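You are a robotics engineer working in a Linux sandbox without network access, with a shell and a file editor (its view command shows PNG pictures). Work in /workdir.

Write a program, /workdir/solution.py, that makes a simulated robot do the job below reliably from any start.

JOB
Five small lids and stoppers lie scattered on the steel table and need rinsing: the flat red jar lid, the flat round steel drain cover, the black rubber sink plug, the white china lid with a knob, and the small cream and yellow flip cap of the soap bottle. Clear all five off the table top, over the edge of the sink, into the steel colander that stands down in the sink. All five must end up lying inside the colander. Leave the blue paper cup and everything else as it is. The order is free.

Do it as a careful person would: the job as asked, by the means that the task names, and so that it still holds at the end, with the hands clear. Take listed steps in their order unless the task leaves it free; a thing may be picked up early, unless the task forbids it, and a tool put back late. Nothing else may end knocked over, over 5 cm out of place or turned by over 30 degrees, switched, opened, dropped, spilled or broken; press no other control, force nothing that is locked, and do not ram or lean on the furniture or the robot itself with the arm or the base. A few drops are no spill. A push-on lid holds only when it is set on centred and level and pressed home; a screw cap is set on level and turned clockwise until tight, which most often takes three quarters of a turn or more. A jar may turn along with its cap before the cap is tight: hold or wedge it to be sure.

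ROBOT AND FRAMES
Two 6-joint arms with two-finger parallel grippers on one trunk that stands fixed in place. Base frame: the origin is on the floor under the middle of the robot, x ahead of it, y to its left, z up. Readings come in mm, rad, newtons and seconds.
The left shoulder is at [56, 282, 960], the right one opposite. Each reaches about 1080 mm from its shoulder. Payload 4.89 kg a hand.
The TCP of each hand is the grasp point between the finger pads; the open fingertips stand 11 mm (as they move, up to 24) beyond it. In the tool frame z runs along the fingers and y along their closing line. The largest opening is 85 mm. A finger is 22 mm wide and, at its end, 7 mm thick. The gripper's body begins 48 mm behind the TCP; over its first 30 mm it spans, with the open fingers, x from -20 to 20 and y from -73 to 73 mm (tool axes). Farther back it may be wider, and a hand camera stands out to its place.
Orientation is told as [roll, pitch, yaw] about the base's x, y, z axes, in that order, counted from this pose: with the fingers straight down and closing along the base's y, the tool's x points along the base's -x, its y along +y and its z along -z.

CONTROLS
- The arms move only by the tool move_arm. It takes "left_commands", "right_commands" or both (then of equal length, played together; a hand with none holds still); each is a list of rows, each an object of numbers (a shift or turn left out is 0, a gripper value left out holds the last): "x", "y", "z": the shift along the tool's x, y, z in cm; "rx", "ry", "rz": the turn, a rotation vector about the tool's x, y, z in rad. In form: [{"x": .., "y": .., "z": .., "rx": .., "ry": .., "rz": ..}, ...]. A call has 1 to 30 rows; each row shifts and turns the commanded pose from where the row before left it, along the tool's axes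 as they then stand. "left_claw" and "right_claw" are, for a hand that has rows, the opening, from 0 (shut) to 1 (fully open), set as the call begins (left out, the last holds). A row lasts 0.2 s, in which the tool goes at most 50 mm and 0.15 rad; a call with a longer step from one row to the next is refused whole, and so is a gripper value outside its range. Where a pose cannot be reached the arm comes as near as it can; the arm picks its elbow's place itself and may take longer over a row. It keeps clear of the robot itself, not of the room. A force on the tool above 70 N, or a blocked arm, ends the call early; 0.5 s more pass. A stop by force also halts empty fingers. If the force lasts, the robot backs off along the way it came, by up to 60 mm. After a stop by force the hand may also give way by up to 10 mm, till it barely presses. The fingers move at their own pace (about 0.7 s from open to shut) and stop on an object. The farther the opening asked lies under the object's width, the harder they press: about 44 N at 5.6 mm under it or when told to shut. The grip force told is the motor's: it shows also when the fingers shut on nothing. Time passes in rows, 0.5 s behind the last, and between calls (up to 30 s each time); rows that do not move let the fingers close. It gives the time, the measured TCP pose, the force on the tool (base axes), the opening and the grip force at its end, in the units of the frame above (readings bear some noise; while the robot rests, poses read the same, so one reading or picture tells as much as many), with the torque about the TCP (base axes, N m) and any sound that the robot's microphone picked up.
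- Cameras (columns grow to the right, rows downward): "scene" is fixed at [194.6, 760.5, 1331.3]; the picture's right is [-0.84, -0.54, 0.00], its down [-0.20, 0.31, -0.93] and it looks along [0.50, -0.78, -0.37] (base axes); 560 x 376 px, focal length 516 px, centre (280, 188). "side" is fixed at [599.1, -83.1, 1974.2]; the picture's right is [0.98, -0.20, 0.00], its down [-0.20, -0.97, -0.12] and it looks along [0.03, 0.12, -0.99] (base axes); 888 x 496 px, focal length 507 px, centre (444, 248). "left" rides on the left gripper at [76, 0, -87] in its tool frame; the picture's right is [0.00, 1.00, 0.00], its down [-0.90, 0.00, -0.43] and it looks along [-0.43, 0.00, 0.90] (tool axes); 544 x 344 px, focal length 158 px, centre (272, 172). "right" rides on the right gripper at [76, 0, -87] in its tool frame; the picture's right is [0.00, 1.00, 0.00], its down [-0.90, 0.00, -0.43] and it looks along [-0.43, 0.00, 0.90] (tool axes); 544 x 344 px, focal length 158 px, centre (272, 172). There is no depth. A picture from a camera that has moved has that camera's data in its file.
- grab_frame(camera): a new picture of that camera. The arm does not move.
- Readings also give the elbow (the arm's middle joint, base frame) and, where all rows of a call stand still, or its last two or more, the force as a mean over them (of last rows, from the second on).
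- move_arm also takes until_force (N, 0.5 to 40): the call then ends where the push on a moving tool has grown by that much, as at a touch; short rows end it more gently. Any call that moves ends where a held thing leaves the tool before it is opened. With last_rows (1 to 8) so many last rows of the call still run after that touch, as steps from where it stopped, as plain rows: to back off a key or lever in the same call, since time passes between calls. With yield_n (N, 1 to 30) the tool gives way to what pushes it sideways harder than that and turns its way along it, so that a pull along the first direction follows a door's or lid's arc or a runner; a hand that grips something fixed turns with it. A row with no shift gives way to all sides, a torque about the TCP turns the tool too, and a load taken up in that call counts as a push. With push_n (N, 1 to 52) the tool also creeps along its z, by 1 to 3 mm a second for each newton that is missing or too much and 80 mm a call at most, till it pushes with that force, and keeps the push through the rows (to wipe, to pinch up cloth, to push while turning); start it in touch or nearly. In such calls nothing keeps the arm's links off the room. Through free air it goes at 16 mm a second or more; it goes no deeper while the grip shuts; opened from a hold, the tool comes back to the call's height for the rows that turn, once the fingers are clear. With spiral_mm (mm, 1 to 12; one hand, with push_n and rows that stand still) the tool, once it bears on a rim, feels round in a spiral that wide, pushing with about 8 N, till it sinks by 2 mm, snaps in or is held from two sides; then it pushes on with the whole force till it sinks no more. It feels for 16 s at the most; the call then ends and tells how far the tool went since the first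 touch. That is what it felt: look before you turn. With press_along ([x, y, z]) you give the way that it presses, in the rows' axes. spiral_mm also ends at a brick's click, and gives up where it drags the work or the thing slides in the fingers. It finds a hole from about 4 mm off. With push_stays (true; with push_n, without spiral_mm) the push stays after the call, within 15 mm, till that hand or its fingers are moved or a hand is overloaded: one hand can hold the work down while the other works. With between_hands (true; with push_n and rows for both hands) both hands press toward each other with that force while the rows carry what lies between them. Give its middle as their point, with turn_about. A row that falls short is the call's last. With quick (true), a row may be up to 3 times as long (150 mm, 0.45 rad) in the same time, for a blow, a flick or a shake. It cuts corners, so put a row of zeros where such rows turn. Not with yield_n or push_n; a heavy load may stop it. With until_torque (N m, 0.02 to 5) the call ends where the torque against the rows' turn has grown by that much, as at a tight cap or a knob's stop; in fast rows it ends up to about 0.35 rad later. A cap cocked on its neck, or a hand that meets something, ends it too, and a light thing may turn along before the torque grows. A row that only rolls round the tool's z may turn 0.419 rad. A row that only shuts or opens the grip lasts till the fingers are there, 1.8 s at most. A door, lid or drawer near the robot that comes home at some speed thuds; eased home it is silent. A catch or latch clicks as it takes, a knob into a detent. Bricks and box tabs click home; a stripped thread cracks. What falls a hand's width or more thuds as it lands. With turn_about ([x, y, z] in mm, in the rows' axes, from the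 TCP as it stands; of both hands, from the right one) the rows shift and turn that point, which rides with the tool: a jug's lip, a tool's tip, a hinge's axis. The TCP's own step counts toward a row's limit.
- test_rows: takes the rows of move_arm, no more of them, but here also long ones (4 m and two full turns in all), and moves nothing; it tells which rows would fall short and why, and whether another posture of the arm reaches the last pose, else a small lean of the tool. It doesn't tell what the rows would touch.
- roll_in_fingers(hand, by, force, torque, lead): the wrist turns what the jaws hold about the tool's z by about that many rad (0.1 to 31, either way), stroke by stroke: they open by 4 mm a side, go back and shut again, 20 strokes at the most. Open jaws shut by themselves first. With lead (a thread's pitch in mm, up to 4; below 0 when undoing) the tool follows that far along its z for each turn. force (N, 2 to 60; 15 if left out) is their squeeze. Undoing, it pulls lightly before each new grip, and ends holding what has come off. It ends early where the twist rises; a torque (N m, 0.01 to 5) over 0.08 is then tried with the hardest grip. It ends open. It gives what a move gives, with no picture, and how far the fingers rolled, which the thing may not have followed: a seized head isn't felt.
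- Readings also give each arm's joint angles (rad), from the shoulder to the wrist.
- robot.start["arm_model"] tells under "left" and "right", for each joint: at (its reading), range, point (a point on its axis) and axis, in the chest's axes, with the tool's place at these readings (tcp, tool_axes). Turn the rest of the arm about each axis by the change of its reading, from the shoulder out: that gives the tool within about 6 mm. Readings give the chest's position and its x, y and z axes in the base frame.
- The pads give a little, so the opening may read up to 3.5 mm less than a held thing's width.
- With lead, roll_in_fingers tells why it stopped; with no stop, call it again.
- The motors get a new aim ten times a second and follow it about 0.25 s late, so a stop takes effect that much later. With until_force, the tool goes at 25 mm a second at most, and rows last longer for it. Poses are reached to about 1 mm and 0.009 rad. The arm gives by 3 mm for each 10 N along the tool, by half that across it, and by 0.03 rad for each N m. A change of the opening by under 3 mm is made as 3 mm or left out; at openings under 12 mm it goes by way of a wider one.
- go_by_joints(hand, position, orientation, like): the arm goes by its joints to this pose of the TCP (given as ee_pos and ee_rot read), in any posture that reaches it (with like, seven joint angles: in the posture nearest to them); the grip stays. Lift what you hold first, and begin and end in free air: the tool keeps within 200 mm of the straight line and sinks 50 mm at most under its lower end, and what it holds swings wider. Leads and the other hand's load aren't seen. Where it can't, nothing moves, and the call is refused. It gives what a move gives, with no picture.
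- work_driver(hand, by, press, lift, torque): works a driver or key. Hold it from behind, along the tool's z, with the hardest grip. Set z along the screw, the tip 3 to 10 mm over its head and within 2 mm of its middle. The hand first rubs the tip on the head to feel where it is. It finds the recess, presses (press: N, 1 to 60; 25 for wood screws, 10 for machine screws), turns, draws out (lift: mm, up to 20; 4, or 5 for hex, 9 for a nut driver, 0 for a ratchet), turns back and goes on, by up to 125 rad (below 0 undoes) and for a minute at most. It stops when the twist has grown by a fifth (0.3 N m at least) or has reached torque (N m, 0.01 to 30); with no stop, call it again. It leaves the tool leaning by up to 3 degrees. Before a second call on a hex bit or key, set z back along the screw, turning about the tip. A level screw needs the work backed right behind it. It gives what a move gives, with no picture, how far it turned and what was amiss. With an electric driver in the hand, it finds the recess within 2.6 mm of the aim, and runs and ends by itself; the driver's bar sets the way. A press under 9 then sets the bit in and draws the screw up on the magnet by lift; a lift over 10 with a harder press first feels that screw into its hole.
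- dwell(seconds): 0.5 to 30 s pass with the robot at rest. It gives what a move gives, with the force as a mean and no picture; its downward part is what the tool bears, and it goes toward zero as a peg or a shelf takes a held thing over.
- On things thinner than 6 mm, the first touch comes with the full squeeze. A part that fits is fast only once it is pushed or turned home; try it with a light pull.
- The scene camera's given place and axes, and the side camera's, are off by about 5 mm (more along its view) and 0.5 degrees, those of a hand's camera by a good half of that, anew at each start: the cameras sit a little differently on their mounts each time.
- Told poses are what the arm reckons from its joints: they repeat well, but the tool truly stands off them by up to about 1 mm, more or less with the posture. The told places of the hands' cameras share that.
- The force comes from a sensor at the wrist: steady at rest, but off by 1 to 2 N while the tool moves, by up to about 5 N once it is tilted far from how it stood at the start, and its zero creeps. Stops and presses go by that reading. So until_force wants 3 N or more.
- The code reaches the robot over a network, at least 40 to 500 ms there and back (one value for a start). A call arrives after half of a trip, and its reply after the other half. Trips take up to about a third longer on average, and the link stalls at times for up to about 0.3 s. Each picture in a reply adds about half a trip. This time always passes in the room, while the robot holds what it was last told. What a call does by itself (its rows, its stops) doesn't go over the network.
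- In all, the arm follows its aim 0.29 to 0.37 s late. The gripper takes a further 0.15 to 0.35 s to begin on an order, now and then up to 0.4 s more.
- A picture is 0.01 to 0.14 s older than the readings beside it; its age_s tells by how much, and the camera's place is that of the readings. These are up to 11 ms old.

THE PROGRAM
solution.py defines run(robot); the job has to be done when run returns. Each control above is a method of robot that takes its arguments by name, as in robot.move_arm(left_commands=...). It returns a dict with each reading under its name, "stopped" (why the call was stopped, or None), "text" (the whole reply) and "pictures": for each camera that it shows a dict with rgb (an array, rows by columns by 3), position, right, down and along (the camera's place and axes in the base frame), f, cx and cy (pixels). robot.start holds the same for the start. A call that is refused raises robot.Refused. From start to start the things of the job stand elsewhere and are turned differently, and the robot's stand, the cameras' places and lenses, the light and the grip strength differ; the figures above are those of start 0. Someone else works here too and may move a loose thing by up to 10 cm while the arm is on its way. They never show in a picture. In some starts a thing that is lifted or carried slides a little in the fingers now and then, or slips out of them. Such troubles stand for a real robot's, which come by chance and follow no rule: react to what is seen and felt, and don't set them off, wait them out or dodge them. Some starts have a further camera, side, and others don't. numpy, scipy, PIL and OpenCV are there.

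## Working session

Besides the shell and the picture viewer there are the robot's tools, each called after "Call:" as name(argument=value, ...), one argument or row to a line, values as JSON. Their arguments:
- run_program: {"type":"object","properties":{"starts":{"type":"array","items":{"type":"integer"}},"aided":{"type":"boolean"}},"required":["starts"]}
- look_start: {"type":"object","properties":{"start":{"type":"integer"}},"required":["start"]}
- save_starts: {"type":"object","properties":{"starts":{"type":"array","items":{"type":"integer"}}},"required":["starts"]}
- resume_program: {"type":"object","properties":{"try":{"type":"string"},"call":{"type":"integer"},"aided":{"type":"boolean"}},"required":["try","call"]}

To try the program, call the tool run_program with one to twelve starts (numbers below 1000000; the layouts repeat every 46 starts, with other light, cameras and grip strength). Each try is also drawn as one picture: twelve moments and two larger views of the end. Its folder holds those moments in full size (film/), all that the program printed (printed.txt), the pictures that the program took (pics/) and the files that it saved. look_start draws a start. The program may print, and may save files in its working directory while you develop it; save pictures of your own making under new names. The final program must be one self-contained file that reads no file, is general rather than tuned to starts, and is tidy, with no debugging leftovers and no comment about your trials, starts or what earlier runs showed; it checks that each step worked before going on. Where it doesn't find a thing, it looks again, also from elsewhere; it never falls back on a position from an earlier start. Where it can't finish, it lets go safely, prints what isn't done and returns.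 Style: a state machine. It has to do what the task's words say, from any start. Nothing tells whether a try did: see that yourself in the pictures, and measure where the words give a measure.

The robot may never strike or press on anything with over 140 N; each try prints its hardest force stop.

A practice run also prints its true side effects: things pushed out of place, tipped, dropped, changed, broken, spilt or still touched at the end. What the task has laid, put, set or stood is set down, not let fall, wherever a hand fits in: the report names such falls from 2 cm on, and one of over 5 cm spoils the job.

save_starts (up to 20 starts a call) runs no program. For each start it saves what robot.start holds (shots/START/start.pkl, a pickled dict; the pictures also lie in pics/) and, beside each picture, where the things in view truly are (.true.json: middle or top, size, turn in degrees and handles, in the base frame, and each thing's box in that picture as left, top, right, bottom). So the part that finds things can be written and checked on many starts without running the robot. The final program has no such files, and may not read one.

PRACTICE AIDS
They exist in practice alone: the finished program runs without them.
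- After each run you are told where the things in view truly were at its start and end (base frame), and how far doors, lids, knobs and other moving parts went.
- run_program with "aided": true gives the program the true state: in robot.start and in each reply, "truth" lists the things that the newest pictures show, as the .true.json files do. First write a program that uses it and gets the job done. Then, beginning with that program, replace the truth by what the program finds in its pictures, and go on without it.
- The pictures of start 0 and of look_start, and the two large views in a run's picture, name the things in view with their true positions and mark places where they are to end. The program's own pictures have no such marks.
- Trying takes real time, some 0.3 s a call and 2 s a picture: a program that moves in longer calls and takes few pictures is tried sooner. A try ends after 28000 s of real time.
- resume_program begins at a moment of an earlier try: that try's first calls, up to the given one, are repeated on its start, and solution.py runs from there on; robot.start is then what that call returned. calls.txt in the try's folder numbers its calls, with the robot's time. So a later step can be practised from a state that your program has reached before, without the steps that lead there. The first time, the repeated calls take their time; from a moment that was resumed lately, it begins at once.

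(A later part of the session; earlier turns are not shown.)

```bash
cd /workdir && cat build.sh && cat src/a_head.py && cat src/b_see.py
```

```text
#!/bin/bash
cd /workdir; cat src/a_head.py src/b_see.py src/c_plan.py src/d_job.py > main.py; cp main.py see.py
if [ "$1" = final ]; then cp main.py solution.py; else cat main.py hooks.py > solution.py; fi
python3 -c "import solution" && wc -l solution.py
"""Clear five lids and stoppers off the table into the colander in the sink.

The hand cameras find the sink, the colander, the things and what stands in the way. The right
hand sets each thing down in the colander by touch; what it cannot reach, the left hand brings
nearer first. Lengths are in mm and angles in rad, in the base frame unless said otherwise.
"""
from dataclasses import dataclass
from enum import Enum, auto

import cv2
import numpy as np
from scipy.ndimage import distance_transform_edt
from scipy.spatial.transform import Rotation

# ---------------------------------------------------------------- furniture and things

TABLE_Z = 904.0
SINK_FLOOR_Z = 713.0
SINK_HALF, SINK_CORNER = 200.0, 60.0
RIM_Z, RIM_EDGES = 837.0, (111.0, 117.5)
BOWL_RADII = (0, 52, 66, 76, 86, 100, 112)
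BOWL_HEIGHTS = (734.5, 734.5, 744, 756, 767, 797, 838)

# Places from the middle of the sink. A post is (x, y, radius, top).
TABLE_LOW, TABLE_HIGH = np.array([-305.0, -316.0]), np.array([335.0, 860.0])
SPONGE = np.array([167.0, -237.0])
FITTINGS = np.array([(269, -66, 32, 1200), (282, -6, 45, 1045), (225, -66, 32, 1030),
                     (195, -55, 32, 1030), (167, -237, 60, 940), (245, 790, 45, 950)], float)
SPOUT_FOOT, SPOUT_OUTLET = np.array([269.0, -66.0]), np.array([87.0, 22.0])
BOTTLE_DOUBT = 24.0  # how far the clear soap bottle may be from where it is seen
ENTRY_Z = 930.0      # height of the TCP for the last look at the colander


@dataclass(frozen=True)
class Kind:
    """A thing's build and how it is taken. Heights count from what it lies on."""
    name: str
    radius: float
    height: float
    outline: float          # height of the outline that a camera sees
    least_score: float      # for a sighting to count
    grip: float             # width between the pads
    gap: float              # opening on the way down
    back_off: float         # rise between the fingertips' touch and shutting
    touch: float = 0        # height of that touch: the table, or the shoulder round a knob
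    slack: float = 5        # how far the width in the grip may differ
    least_pitch: float = 0  # a thin rim holds only between leaning fingers


RED_LID = Kind("red jar lid", 26.5, 7, 3, 0.5, grip=53, gap=67, back_off=3.5)
COVER = Kind("steel drain cover", 24.5, 6, 2, 0.33, grip=48, gap=62, back_off=2.7, least_pitch=0.22)
PLUG = Kind("rubber sink plug", 34, 29, 7, 0.55, grip=24, gap=44, back_off=4, touch=10)
CHINA_LID = Kind("china lid", 39, 36, 9, 0.42, grip=19.5, gap=38, back_off=5.5, touch=15)
CAP = Kind("soap bottle cap", 15, 29, 20, 0.4, grip=29, gap=48, back_off=6, slack=10)
KINDS = (RED_LID, COVER, PLUG, CHINA_LID, CAP)
FLAP_REACH, FLAP_HEIGHT = 36.0, 28.0  # the middle of the cap's open flip lid


# ---------------------------------------------------------------- seeing

# Left half of what the hand hides in its own camera's picture: wide open, and with a load.
OPEN_HAND = ((0, 344), (30, 340), (105, 255), (149, 245), (180, 224), (203, 194), (214, 195),
             (220, 219), (198, 267), (206, 296), (238, 280), (272, 282), (272, 344))
LADEN_HAND = ((0, 344), (40, 340), (135, 262), (200, 228), (226, 192), (238, 160), (272, 152),
              (272, 344))


class Grid:
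    """Places on a level plane."""

    def __init__(self, low, high, cell):
        self.cell = cell
        self.x, self.y = np.meshgrid(np.arange(low[0], high[0], cell),
                                     np.arange(low[1], high[1], cell), indexing="ij")

    @classmethod
    def around(cls, place, half, cell):
        return cls(place - half, place + half, cell)

    def distance(self, place):
        return np.hypot(self.x - place[0], self.y - place[1])

    def peak(self, score):
        """The best place, finer than a cell, and its score."""
        i, j = np.unravel_index(np.argmax(score), score.shape)
        near = np.s_[max(i - 2, 0):i + 3, max(j - 2, 0):j + 3]
        weight = np.maximum(score[near] - score[i, j] + 0.06, 0)
        place = [np.average(axis[near], weights=weight) for axis in (self.x, self.y)]
        return np.array(place), float(score[i, j])


class View:
    """A hand camera's picture as log colours and edge strengths."""

    def __init__(self, picture, laden=False):
        self.picture = picture
        self.position = np.array(picture["position"], float)
        self.axes = np.array([picture[key] for key in ("right", "down", "along")], float)
        self.colour = np.log(cv2.GaussianBlur(picture["rgb"].astype("f4"), (0, 0), 0.7) + 20)
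        hand = np.zeros(self.colour.shape[:2], "u1")
        cv2.fillPoly(hand, [np.int32(LADEN_HAND if laden else OPEN_HAND)], 1)
        self.free = 1 - cv2.dilate(hand | hand[:, ::-1], np.ones((11, 11), "u1")).astype("f4")
        self.free[[0, 1, -2, -1]] = self.free[:, [0, 1, -2, -1]] = 0
        levels = edge_levels(self.colour)
        power = sum((cv2.Sobel(levels, -1, *order, scale=1 / 8) ** 2).sum(2)
                    for order in ((0, 1), (1, 0)))
        noise = max(9 * np.percentile(power[self.free > 0], 35), 1e-4)
        self.edge = (power / (power + noise)).astype("f4")


class Plane:
    """A view laid flat onto a grid at one height, with the patterns sought in it."""

    def __init__(self, view, grid, z):
        self.cell = grid.cell
        rays = np.dstack([grid.x, grid.y, np.full_like(grid.x, z)]) - view.position
        local = rays @ view.axes.T
        depth = np.maximum(local[..., 2], 1)
        focal = view.picture["f"]
        u, v = (np.clip(view.picture[key] - 0.5 + focal * local[..., i] / depth, -9, 9999)
                .astype("f4") for i, key in enumerate(("cx", "cy")))
        self.free, self.colour, edge = (cv2.remap(image, u, v, cv2.INTER_LINEAR)
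                                        for image in (view.free, view.colour, view.edge))
        self.edge = edge * self.free
        above = max(view.position[2] - z, 1)
        self.worth = (np.minimum(focal ** 2 * above / depth ** 3, 1)
                      * above / np.linalg.norm(rays, axis=2))
        levels = edge_levels(self.colour)
        self.slope = cv2.Sobel(levels, -1, 0, 1), cv2.Sobel(levels, -1, 1, 0)

    def stencil(self, reach):
        count = int(reach / self.cell) + 4
        return np.mgrid[-count:count + 1, -count:count + 1] * float(self.cell)

    def band(self, distance):
        weight = np.exp(-0.5 * (distance / (0.8 * self.cell)) ** 2)
        return weight / weight.sum()

    def outline(self, half, corner):
        """How much of a rounded square's outline (or a circle's) has an edge along it, and
        how much of it is in view."""
        gx, gy = self.slope
        even, odd = (gx * gx - gy * gy).sum(2), (2 * gx * gy).sum(2)
        scale = self.edge / (np.hypot(even, odd) + 1e-9)
        distance = rounded_square(*self.stencil(half), half, corner)
        turn = 2 * np.arctan2(*np.gradient(distance)[::-1])
        band = self.band(distance)
        seen = correlate(self.free, band)
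        match = (correlate(even * scale, band * np.cos(turn))
                 + correlate(odd * scale, band * np.sin(turn)))
        return match / np.maximum(seen, 0.6), seen

    def brightening(self, radius):
        """From -1 to 1: how steadily the picture grows brighter outward across a circle."""
        gx, gy = (slope[..., 0] for slope in self.slope)
        scale = self.edge / (np.hypot(gx, gy) + 1e-9)
        x, y = self.stencil(radius)
        band, turn = self.band(np.hypot(x, y) - radius), np.arctan2(y, x)
        match = (correlate(gx * scale, band * np.cos(turn))
                 + correlate(gy * scale, band * np.sin(turn)))
        return match / np.maximum(correlate(self.free, band), 0.6)

    def mean(self, image, inner, outer):
        """The mean of an image between two circles."""
        distance = np.hypot(*self.stencil(outer))
        ring = (distance >= inner) & (distance <= outer)
        ring = ring / ring.sum()
        return correlate(image * self.free, ring) / np.maximum(correlate(self.free, ring), 0.05)

    def seen(self, radius):
        """The share of a disc that is in view."""
        disc = np.hypot(*self.stencil(radius)) <= radius
        return correlate(self.free, disc / disc.sum())

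    def tint(self, more, less):
        """How far one colour channel exceeds another, beyond the picture's colour cast."""
        excess = self.colour[..., more] - self.colour[..., less]
        seen = self.free > 0.5
        return excess - (np.median(excess[seen]) if seen.any() else 0)


def edge_levels(colour):
    return np.dstack([colour.mean(2), 0.5 * (colour[..., 0] - colour[..., 1])])


def correlate(image, kernel):
    return cv2.filter2D(image.astype("f4"), -1, kernel.astype("f4"),
                        borderType=cv2.BORDER_CONSTANT)


def ramp(value, zero, one):
    return np.clip((value - zero) / (one - zero), 0, 1)


def rounded_square(x, y, half, corner):
    """Signed distance to a square with round corners; negative inside."""
    a, b = np.abs(x) - half + corner, np.abs(y) - half + corner
    return np.hypot(np.maximum(a, 0), np.maximum(b, 0)) + np.minimum(np.maximum(a, b), 0) - corner


def fuse(views, grid, z, match):
    """Mean of match(plane) -> (score, share in view) over views, the sharp ones counting most."""
    total = weights = 0
    for view in views:
        plane = Plane(view, grid, z)
        score, seen = match(plane)
        weight = ramp(seen, 0.4, 0.9) * plane.worth
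        total, weights = total + weight * score, weights + weight
    return total / (weights + 0.01)


def match_disc(plane, kind):
    """Score for a round lid: its outline, weighed by how it stands out from the steel."""
    shape, seen = plane.outline(kind.radius, kind.radius)
    inner, outer = (0, 0.75 * kind.radius), (kind.radius + 5, kind.radius + 15)
    light, red = (plane.mean(image, *inner) - plane.mean(image, *outer)
                  for image in (plane.colour.mean(2), plane.tint(0, 1)))
    if kind is RED_LID:
        return shape * ramp(red, 0.15, 0.4), seen
    if kind is PLUG:
        return shape * ramp(light, -0.2, -0.45) * ramp(red, 0.4, 0.2), seen
    if kind is CHINA_LID:
        shape = 0.6 * shape - 0.4 * plane.brightening(kind.radius - 1)
    else:
        shape = 0.5 * shape + 0.35 * (plane.brightening(31) - plane.brightening(21))
    return shape * ramp(light, -0.45, -0.2) * ramp(np.abs(red), 0.25, 0.1), seen


def match_yellow(plane):
    """Score for either lobe of the cap: a small yellow spot."""
    yellow = np.maximum(plane.tint(1, 2), 0)
    return 5 * (plane.mean(yellow, 0, 13) - plane.mean(yellow, 17, 27)), plane.seen(20)


def match_rim(plane):
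    """Score for both edges of the colander's rim, of which half in view is enough."""
    (inner, seen), (outer, _) = (plane.outline(radius, radius) for radius in RIM_EDGES)
    return (inner + outer) / 2 / np.clip(seen / 0.6, 0.75, 1), seen + 0.3


def match_cup(plane):
    """Score for the cup's rim, with blue wall beside it."""
    shape, seen = plane.outline(34.5, 34.5)
    blue = plane.mean(ramp(plane.tint(2, 0), 0.15, 0.4), 30, 65)
    return shape * (0.6 + 0.4 * ramp(blue, 0, 0.05)), seen


def best_place(grid, score, least, allowed=True):
    place, value = grid.peak(np.where(allowed, score, -1))
    return place if value >= least else None


def find_sink(views):
    grid = Grid((350, -750), (1250, 200), 3)
    score = fuse(views, grid, TABLE_Z, lambda plane: plane.outline(SINK_HALF, SINK_CORNER))
    return best_place(grid, score, 0.45)


def find_colander(views, sink):
    grid = Grid.around(sink, 240, 2)
    return best_place(grid, fuse(views, grid, RIM_Z, match_rim), 0.42, grid.distance(sink) < 120)


def find_bottle(views, sink):
    """The clear bottle is found by the amber soap in its foot."""
    grid = Grid(sink + TABLE_LOW - 90, sink + (420, 420), 4)
    x, y = grid.x - sink[0], grid.y - sink[1]
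    table = ((x > TABLE_LOW[0]) & (y > TABLE_LOW[1])
             & ((np.abs(x - SPONGE[0]) > 70) | (np.abs(y - SPONGE[1]) > 60)))
    total = weights = 0
    for view in views:
        plane = Plane(view, grid, TABLE_Z + 7)
        amber = ramp(plane.tint(1, 2), 0.2, 0.45) * ramp(plane.tint(0, 1), -0.1, 0.05)
        share = cv2.GaussianBlur((amber * plane.free * table).astype("f4"), (0, 0), 22 / grid.cell)
        weight = ramp(plane.seen(40), 0.4, 0.9)
        total, weights = total + weight * np.sqrt(np.maximum(share, 0)), weights + weight
    beside_sink = rounded_square(x, y, SINK_HALF, SINK_CORNER) > 20
    return best_place(grid, total / (weights + 0.5), 0.28, table & beside_sink & (y < 250))


def find_cup(views, grid):
    return best_place(grid, fuse(views, grid, TABLE_Z + 84, match_cup), 0.38)


def find_thing(views, grid, kind, base, allowed, doubt=0.0):
    """The thing of this kind among the allowed places of a grid, or None."""
    least = kind.least_score + doubt
    if kind is not CAP:
        score = fuse(views, grid, base + kind.outline, lambda plane: match_disc(plane, kind))
        place = best_place(grid, score, least, allowed)
        return None if place is None else Thing(kind, place, base)
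    # The hollow flip lid looks a deeper yellow than the cap's top.
    flap = best_place(grid, fuse(views, grid, base + FLAP_HEIGHT, match_yellow), least, allowed)
    if flap is None:
        return None
    body = best_place(grid, fuse(views, grid, base + kind.outline, match_yellow), 0.4 * least,
                      np.abs(grid.distance(flap) - FLAP_REACH) < 13)
    if body is None:
        return None
    return Thing(kind, body, base, body + FLAP_REACH * (flap - body) / np.linalg.norm(flap - body))
```

```bash
cd /workdir && cat src/c_plan.py
```

```text
# ---------------------------------------------------------------- the arm and the room
# A pose is (x, y, z, yaw, lean_x, lean_y): the TCP, the turn about the fingers, and the way
# the fingers lean from straight down. A ball is (x, y, z, radius).

ARM_BASE = {"left": np.array([60.0, 420.0]), "right": np.array([60.0, -420.0])}
INWARD = {"left": -1.0, "right": 1.0}
SHOULDER_Z, UPPER_ARM, FOREARM, STRETCH = 960.0, 425.0, 392.0, 812.0
WRIST_INSET, WRIST_LINK, WRIST_TO_TCP, MOST_TWIST = 134.0, 100.0, 242.0, 2.75
CAMERA, GAZE = np.array([76.0, 0.0, -87.0]), np.array([-0.2, 0.0, 0.98])
FINGERS_DOWN = np.diag([-1.0, 1.0, -1.0])
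FULLY_OPEN = 85.0


def axes_of(poses):
    """The tool's axes, as columns, for one pose or many."""
    poses = np.asarray(poses, float)
    yaw, lean_x, lean_y = poses.reshape(-1, 6)[:, 3:].T
    zero = np.zeros_like(yaw)
    turn = (Rotation.from_rotvec(np.c_[lean_y, -lean_x, zero])
            * Rotation.from_rotvec(np.c_[zero, zero, yaw]))
    return (turn.as_matrix() @ FINGERS_DOWN).reshape(*poses.shape[:-1], 3, 3)


def pose_of(side, position, angles):
    """The pose for a reading, its yaw within half a turn of the arm's heading."""
    turn = Rotation.from_euler("xyz", angles)
    fingers = turn.apply([0, 0, -1])
    lean = fingers[:2] * np.arccos(min(-fingers[2], 1)) / max(np.hypot(*fingers[:2]), 1e-9)
    yaw = (Rotation.from_rotvec([-lean[1], lean[0], 0]) * turn).as_rotvec()[2]
    heading = heading_of(side, np.array(position) - WRIST_TO_TCP * fingers)
    return np.array([*position, heading + (yaw - heading + np.pi) % (2 * np.pi) - np.pi, *lean])


def heading_of(side, wrists):
    """The direction of the upright plane that the arm bends in."""
    x, y = np.moveaxis(wrists[..., :2] - ARM_BASE[side], -1, 0)
    inset = np.arcsin(np.minimum(WRIST_INSET / np.hypot(x, y), 1))
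    return np.arctan2(y, x) - INWARD[side] * inset


def shifted(poses, shift):
    poses = np.array(poses, float)
    poses[..., :3] += shift
    return poses


def tip_length(opening):
    """How far the fingertips stand beyond the TCP."""
    return np.interp(opening, (17, 29, 42, 55, 68, 85), (24.3, 23.9, 22.4, 20.2, 17.0, 11.0))


def hand_balls(opening):
    """Balls that cover the gripper and its camera, in the tool's axes."""
    half, tip = opening / 2, tip_length(opening)
    finger = np.array([(-6, half + 4, tip - 7, 6), (6, half + 4, tip - 7, 6),
                       (0, half + 9, tip - 26, 12), (0, 0.45 * opening + 22, -25, 17),
                       (0, 52, -70, 22)])
    body = [(0, 0, -75, 30), (0, 0, -115, 43), (0, 0, -160, 43), (0, 0, -200, 45),
            (0, 0, -242, 48), (0, 0, -268, 46), (82, 0, -98, 27), (52, 0, -115, 27),
            (-42, 0, -100, 27)]
    return np.vstack([finger, finger * (1, -1, 1, 1), body])


def arm_balls(side, poses, axes):
    """Centres and radii of balls that cover wrist and forearm, and the joints' leeway in mm."""
    wrist = poses[:, :3] - WRIST_TO_TCP * axes[:, :, 2]
    heading = heading_of(side, wrist)
    ahead = np.c_[np.cos(heading), np.sin(heading), np.zeros_like(heading)]
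    across = np.cross([0, 0, 1], ahead)
    link = np.cross(axes[:, :, 2], across)
    link /= np.linalg.norm(link, axis=1, keepdims=True)
    middle = wrist - WRIST_LINK * link
    inward = INWARD[side] * across
    outer = middle - WRIST_INSET * inward
    shoulder = np.append(ARM_BASE[side], SHOULDER_Z)
    reach = np.linalg.norm(outer - shoulder, axis=1)
    bend = np.clip((UPPER_ARM ** 2 + reach ** 2 - FOREARM ** 2) / (2 * UPPER_ARM * reach), -1, 1)
    rise = np.arcsin((outer[:, 2] - SHOULDER_Z) / reach) + np.arccos(bend)
    elbow = shoulder + UPPER_ARM * (ahead * np.cos(rise)[:, None] + np.outer(np.sin(rise), [0, 0, 1]))
    centres = [middle + step * link for step in (-25, 10, 50)]
    centres += [outer + step * inward for step in (-20, 25, 70)]
    centres += [outer + 7 * inward + share * (elbow - outer) for share in np.linspace(0.1, 1, 9)]
    radii = [47] * 6 + [46] * 7 + [62] * 2
    leeway = np.c_[STRETCH - reach, reach - 220, 100 * (MOST_TWIST - np.abs(poses[:, 3] - heading))]
    return np.stack(centres, 1), np.array(radii), leeway


def bowl_height(radius):
    return np.interp(radius, BOWL_RADII, BOWL_HEIGHTS)


def colander_distances():
    """Signed distance to the colander, by mm from its axis and mm over the sink's floor."""
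    radius, z = np.mgrid[0:400, 0:400] + np.array([0, SINK_FLOOR_Z])[:, None, None]
    wall = (z <= bowl_height(radius)) & (z >= bowl_height(radius - 8) - 25) & (radius <= 120)
    solid = wall | ((radius >= 112) & (radius <= 150) & (np.abs(z - 834) <= 5))
    return distance_transform_edt(~solid) - distance_transform_edt(solid)


def prism_distance(beside, above):
    """Signed distance to an upright solid, from how far a point is beside it and above it."""
    return (np.hypot(np.maximum(beside, 0), np.maximum(above, 0))
            + np.minimum(np.maximum(beside, above), 0))


@dataclass
class Thing:
    """One of the five, where it was last seen."""
    kind: Kind
    place: np.ndarray
    base: float = TABLE_Z
    flap: np.ndarray = None  # the middle of the cap's flip lid

    def posts(self):
        kind = self.kind
        posts = [(*self.place, kind.radius, self.base + max(kind.outline, 12)),
                 (*self.place, kind.grip / 2, self.base + kind.height)]
        if self.flap is not None:
            posts.append((*self.flap, 16, self.base + kind.height + 8))
        return posts

    def shift_from(self, other):
        shift = np.linalg.norm(self.place - other.place)
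        return shift if self.flap is None else max(shift, np.linalg.norm(self.flap - other.flap) / 2)

    def balls(self, pose):
        """Balls round the thing's foot, in the axes of a tool that holds it at this pose."""
        turns = np.linspace(0, 2 * np.pi, 8, endpoint=False)
        ring = self.place + (self.kind.radius - 3) * np.c_[np.cos(turns), np.sin(turns)]
        balls = np.c_[ring, np.full(8, self.base + 3), np.full(8, 3.0)]
        if self.flap is not None:
            balls = np.vstack([balls, (*self.flap, self.base + FLAP_HEIGHT, 16)])
        return np.c_[(balls[:, :3] - pose[:3]) @ axes_of(pose), balls[:, 3]]


class Room:
    """What is known of the surroundings."""
    COLANDER = colander_distances()

    def __init__(self, sink):
        self.sink = sink
        self.colander = self.bottle = self.cup = None
        self.things = {}    # by kind: those that are still to be cleared
        self.contents = {}  # by kind: those in the colander, placed from its middle

    def posts(self, ignore=None):
        posts = list(FITTINGS + (*self.sink, 0, 0))
        if self.cup is not None:
            posts.append((*self.cup, 48, 995))
        if self.bottle is not None:
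            posts += [(*self.bottle, radius + BOTTLE_DOUBT, top)
                      for radius, top in ((52, 1010), (36, 1115), (15, 1158))]
        for kind, thing in self.things.items():
            if kind is not ignore:
                posts += thing.posts()
        return posts

    def spout(self):
        turns = np.linspace(0, np.pi, 11)
        share = np.r_[0.5 - 0.5 * np.cos(turns), 1]
        places = self.sink + SPOUT_FOOT + np.outer(share, SPOUT_OUTLET - SPOUT_FOOT)
        return np.c_[places, np.r_[1171 + 101 * np.sin(turns), 1142], np.full(12, 24)]

    def distance(self, points, ignore=None):
        """How far points are from the nearest obstacle."""
        x, y, z = np.moveaxis(points.astype("f4"), -1, 0)
        into_sink = -rounded_square(x - self.sink[0], y - self.sink[1], SINK_HALF - 4, SINK_CORNER)
        nearest = np.minimum(prism_distance(into_sink, z - TABLE_Z), z - SINK_FLOOR_Z)
        nearest = np.minimum(nearest, self.sink[0] + TABLE_HIGH[0] - x)
        for post_x, post_y, radius, top in np.float32(self.posts(ignore)):
            beside = np.sqrt((x - post_x) ** 2 + (y - post_y) ** 2) - radius
            nearest = np.minimum(nearest, prism_distance(beside, z - top))
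        for ball_x, ball_y, ball_z, radius in np.float32(self.spout()):
            apart = np.sqrt((x - ball_x) ** 2 + (y - ball_y) ** 2 + (z - ball_z) ** 2)
            nearest = np.minimum(nearest, apart - radius)
        if self.colander is not None:
            cells = np.hypot(x - self.colander[0], y - self.colander[1]), z - SINK_FLOOR_Z
            row, column = (np.clip(cell, 0, 399).astype(int) for cell in cells)
            nearest = np.minimum(nearest, self.COLANDER[row, column])
        return nearest

    def gaps(self, side, poses, balls, ignore=None):
        """For each pose, the room left round each ball of hand and arm and at each joint."""
        flat = poses.reshape(-1, 6)
        axes = axes_of(flat)
        centres, radii, leeway = arm_balls(side, flat, axes)
        held = flat[:, None, :3] + balls[:, :3] @ axes.transpose(0, 2, 1)
        room = self.distance(np.hstack([held, centres]), ignore) - np.r_[balls[:, 3], radii]
        return np.c_[room, leeway].reshape(*poses.shape[:-1], -1)


# ---------------------------------------------------------------- planning

class NoWay(Exception):
    """No clear pose or path was found."""


def risk(gaps):
    """Cost of a run of poses: slight where they come near something, steep where they hit it."""
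    cost = (np.maximum(15 - gaps, 0) / 15) ** 2 * 0.3 + np.maximum(-gaps, 0)
    return cost.sum(-1).mean(-1) + np.maximum(-gaps.min((-2, -1)), 0)


def evolve(cost, seeds, spread, rounds=10, keep=12, brood=14):
    """The cheapest candidate that is found by breeding the best seeds."""
    random = np.random.default_rng(0)
    pool, costs = seeds, cost(seeds)
    for step in range(rounds):
        best = np.argsort(costs)[:keep]
        young = np.repeat(pool[best], brood, 0)
        young = young + (random.normal(size=young.shape) * spread * 0.85 ** step
                         * (random.random(young.shape) < 0.6))
        pool, costs = np.vstack([pool[best], young]), np.r_[costs[best], cost(young)]
    return pool[np.argmin(costs)]


def combinations(*ranges):
    return np.stack(np.meshgrid(*ranges, indexing="ij"), -1).reshape(-1, len(ranges)).astype(float)


def between(first, last, count):
    """Poses along straight moves; the new axis is the last but one."""
    share = np.linspace(0, 1, count)[:, None]
    return first[..., None, :] * (1 - share) + last[..., None, :] * share


def effort(steps):
    """Length of moves, with a radian counted as 100 mm."""
    return np.linalg.norm(steps[..., :3], axis=-1) + 100 * np.linalg.norm(steps[..., 3:], axis=-1)


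def plan_path(room, side, start, goal, balls, ignore=None):
    """Corners of a clear way from one pose to another."""
    def corners_of(vias):
        ends = [np.broadcast_to(pose, (len(vias), 1, 6)) for pose in (start, goal)]
        return np.hstack([ends[0], vias.reshape(-1, 2, 6), ends[1]])

    def gaps_of(vias, count):
        corners = corners_of(vias)
        poses = between(corners[:, :-1], corners[:, 1:], count).reshape(len(vias), -1, 6)
        return room.gaps(side, poses, balls, ignore)

    def cost(vias):
        return risk(gaps_of(vias, 14)) + effort(np.diff(corners_of(vias), axis=1)).sum(1) / 1500

    def lifted(pose, z, pull):
        back = ARM_BASE[side] - pose[:2]
        return shifted(pose, (*(pull * back / np.linalg.norm(back)), max(z - pose[2], 0)))

    given = room.gaps(side, np.array([start, goal]), balls, ignore).min(0)
    if (room.gaps(side, between(start, goal, 50), balls, ignore) >= np.minimum(given - 1, 15)).all():
        return [goal]
    seeds = np.array([np.r_[lifted(start, z, first), lifted(goal, z, second)] for z, first, second
                      in combinations((900, 980, 1020, 1070, 1140, 1230), (0, 90), (0, 90))])
    vias = seeds[np.argmin(cost(seeds))]
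    if (gaps_of(vias[None], 50) < np.minimum(given - 1, 15)).any():
        vias = evolve(cost, seeds, np.tile([60, 60, 50, 0.3, 0.12, 0.12], 2), keep=8, brood=10)
        if (gaps_of(vias[None], 50) < np.minimum(given, 0) - 2).any():
            raise NoWay("no clear path")
    return [vias[:6], vias[6:], goal]


def bearing(side, place):
    return heading_of(side, np.asarray(place, float))


def plan_look(room, side, target, distance, turn=0.0):
    """A pose from which the open hand's camera sees a point, steeply if it can."""
    wanted = bearing(side, target) + turn

    def poses_of(angles):
        poses = np.c_[np.tile(target, (len(angles), 1)), angles]
        return shifted(poses, -axes_of(poses) @ (CAMERA + distance * GAZE))

    def gaps_of(angles):
        return room.gaps(side, poses_of(angles)[:, None], hand_balls(FULLY_OPEN))

    def cost(angles):
        return (risk(gaps_of(angles) - 10) + 0.3 * (angles[:, 0] - wanted) ** 2
                + 2 * (angles[:, 1:] ** 2).sum(1))

    leans = (-0.3, 0, 0.3, 0.6)
    seeds = combinations(wanted + np.array([-0.8, 0, 0.8]), leans, leans)
    angles = evolve(cost, seeds, np.array([0.3, 0.15, 0.15]), rounds=6)[None]
    if gaps_of(angles).min() < 0:
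        raise NoWay("no clear pose to look from")
    return poses_of(angles)[0]


@dataclass
class Grasp:
    side: str
    pitch: float       # the lean of the fingers, about their closing line
    hover: np.ndarray
    touch: np.ndarray
    cost: float


def pitched(positions, yaw, pitch):
    """Poses that lean about the closing line alone, so that both fingertips are level."""
    return np.c_[positions, yaw, pitch * np.cos(yaw), pitch * np.sin(yaw)]


def grasp_poses(thing, yaw, pitch):
    """Poses over a thing, and where the fingertips' lower edge will touch beside its grip."""
    kind = thing.kind
    poses = pitched(np.zeros((len(yaw), 3)), yaw, pitch)
    axes = axes_of(poses)
    tip = tip_length(kind.gap) * axes[:, :, 2]
    aim = tip + 6 * np.clip(pitch / 0.35, -1, 1)[:, None] * axes[:, :, 0]
    poses[:, :2] = thing.place - aim[:, :2]
    poses[:, 2] = thing.base + kind.touch - tip[:, 2] + 11 * np.abs(np.sin(pitch))
    rise = kind.height - kind.touch + 22
    return shifted(poses, -rise * axes[:, :, 2] / -axes[:, 2:, 2]), poses


def plan_grasp(room, side, thing):
    """The clearest and most upright way for one hand to take a thing, or None."""
    yaw, pitch = combinations(bearing(side, thing.place) + np.linspace(-2.7, 2.7, 55),
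                              np.linspace(-0.9, 0.9, 25)).T
    hover, touch = grasp_poses(thing, yaw, pitch)
    line = between(hover, shifted(touch, (0, 0, 3)), 4)
    gaps = room.gaps(side, line, hand_balls(thing.kind.gap), thing.kind)
    wide = room.gaps(side, hover[:, None], hand_balls(FULLY_OPEN), thing.kind)
    costs = (risk(gaps) + risk(wide) + 4 * pitch ** 2
             + 0.03 * (yaw - bearing(side, thing.place)) ** 2)
    clear = ((gaps.min((1, 2)) > -1) & (wide.min((1, 2)) > -1)
             & (np.abs(pitch) >= thing.kind.least_pitch))
    if thing.flap is not None:
        flap_x, flap_y = thing.flap - thing.place
        askew = np.abs(np.sin(yaw - np.arctan2(flap_y, flap_x)))
        costs, clear = costs + 3 * askew ** 4, clear & (askew < 0.76)
    if not clear.any():
        return None
    best = np.argmin(np.where(clear, costs, np.inf))
    return Grasp(side, pitch[best], hover[best], touch[best], costs[best])


@dataclass
class Load:
    """A thing in a hand; the vectors are in the tool's axes."""
    kind: Kind
    pitch: float
    balls: np.ndarray
    foot: np.ndarray
    up: np.ndarray

    @classmethod
    def taken(cls, thing, pose, pitch):
        axes = axes_of(pose)
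        return cls(thing.kind, pitch, thing.balls(pose),
                   (np.append(thing.place, thing.base) - pose[:3]) @ axes, axes[2])

    def placed(self, pose, base):
        """The thing as it lies when it is let go at a pose."""
        axes = axes_of(pose)
        flap = (pose[:3] + axes @ self.balls[-1, :3])[:2] if self.kind is CAP else None
        return Thing(self.kind, (pose[:3] + axes @ self.foot)[:2], base, flap)


def plan_staging(room, side, load):
    """Poses over and at a free spot of the table where the right hand can take the load."""
    x, y, twist = combinations(room.sink[0] + np.arange(-230, 60, 25),
                               room.sink[1] + np.arange(270, 560, 25), np.linspace(-2.6, 2.6, 14)).T
    spots = np.c_[x, y, np.full_like(x, TABLE_Z)]
    poses = pitched(spots, heading_of(side, spots) + twist, np.full_like(x, load.pitch))
    poses = shifted(poses, -axes_of(poses) @ load.foot)
    line = between(shifted(poses, (0, 0, 45)), shifted(poses, (0, 0, 10)), 2)
    gaps = room.gaps(side, line, np.vstack([hand_balls(load.kind.gap), load.balls]))
    free = np.min([np.hypot(x - post[0], y - post[1]) - post[2] for post in room.posts()], 0)
    stretch = np.linalg.norm(spots[:, :2] - ARM_BASE["right"], axis=1)
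    costs = (risk(gaps) + (np.maximum(load.kind.radius + 60 - free, 0) / 20) ** 2
             + (np.maximum(stretch - 780, 0) / 40) ** 2 + 0.03 * twist ** 2
             + 0.3 * (np.maximum(room.sink[1] + 340 - y, 0) / 70) ** 2
             + 0.3 * (np.maximum(room.sink[0] - 160 - x, 0) / 70) ** 2)
    best = np.argmin(costs)
    if gaps[best].min() < -1:
        raise NoWay("no free spot on the table")
    return line[best, 0], poses[best]


def plan_set_down(room, load):
    """Poses over the colander and on its floor for the right hand, with the load near level
    and beside what lies there already."""
    kind = load.kind
    hand = hand_balls(kind.gap)
    low_balls = np.vstack([hand[[0, 1, 5, 6]], load.balls])

    def poses_of(plans):
        poses = np.c_[room.colander + plans[:, :2], np.zeros(len(plans)), plans[:, 2:5]]
        axes = axes_of(poses)
        poses = shifted(poses, -axes @ load.foot)
        low = poses[:, None, :3] + low_balls[:, :3] @ axes.transpose(0, 2, 1)
        floor = bowl_height(np.linalg.norm(low[..., :2] - room.colander, axis=2))
        poses[:, 2] += (floor + low_balls[:, 3] - low[..., 2]).max(1)
        slant = np.c_[plans[:, 5:], np.ones(len(plans))]
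        return shifted(poses, slant * (ENTRY_Z - poses[:, 2:3])), poses

    def gaps_of(plans, count):
        entry, floor = poses_of(plans)
        line = between(entry, floor, count)
        gaps = room.gaps("right", line, np.vstack([low_balls, np.delete(hand, [0, 1, 5, 6], 0)]))
        gaps[:, :, :len(low_balls)] += np.linspace(0, 1, count)[:, None] ** 4 * 20
        return gaps

    def cost(plans):
        floor = poses_of(plans)[1]
        axes = axes_of(floor)
        crowding = 0
        lobes = [(plans[:, :2], kind.radius)]
        if kind is CAP:
            lobes.append(((floor[:, :3] + axes @ load.balls[-1, :3])[:, :2] - room.colander, 8))
        for other in room.contents.values():
            for x, y, radius, top in other.posts():
                for place, size in lobes:
                    overlap = radius + size + 8 - np.linalg.norm(place - (x, y), axis=1)
                    crowding += np.clip(overlap / 25, 0, 1.5) * (top / 25) ** 2
        tilt = np.arccos(np.minimum((axes @ load.up)[:, 2], 1))
        return (2 * risk(gaps_of(plans, 7)) + crowding + 4 * tilt ** 2
                + ((np.hypot(*plans[:, :2].T) - 34) / 14) ** 2 + 2 * (plans[:, 5:] ** 2).sum(1)
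                + 0.03 * (plans[:, 2] - bearing("right", room.colander)) ** 2)

    turn, twist, lean_x, lean_y = combinations(
        np.arange(8) * np.pi / 4, np.linspace(-2.4, 2.4, 7), (-0.2, 0, 0.25), (-0.45, -0.2, 0, 0.2)).T
    seeds = np.c_[34 * np.cos(turn), 34 * np.sin(turn), bearing("right", room.colander) + twist,
                  lean_x, lean_y, -0.7 * lean_x, -0.7 * lean_y]
    plan = evolve(cost, seeds, np.array([12, 12, 0.3, 0.1, 0.1, 0.12, 0.12]), rounds=14)[None]
    if gaps_of(plan, 30).min() < -3:
        raise NoWay("no clear way down into the colander")
    entry, floor = poses_of(plan)
    return entry[0], floor[0]
```

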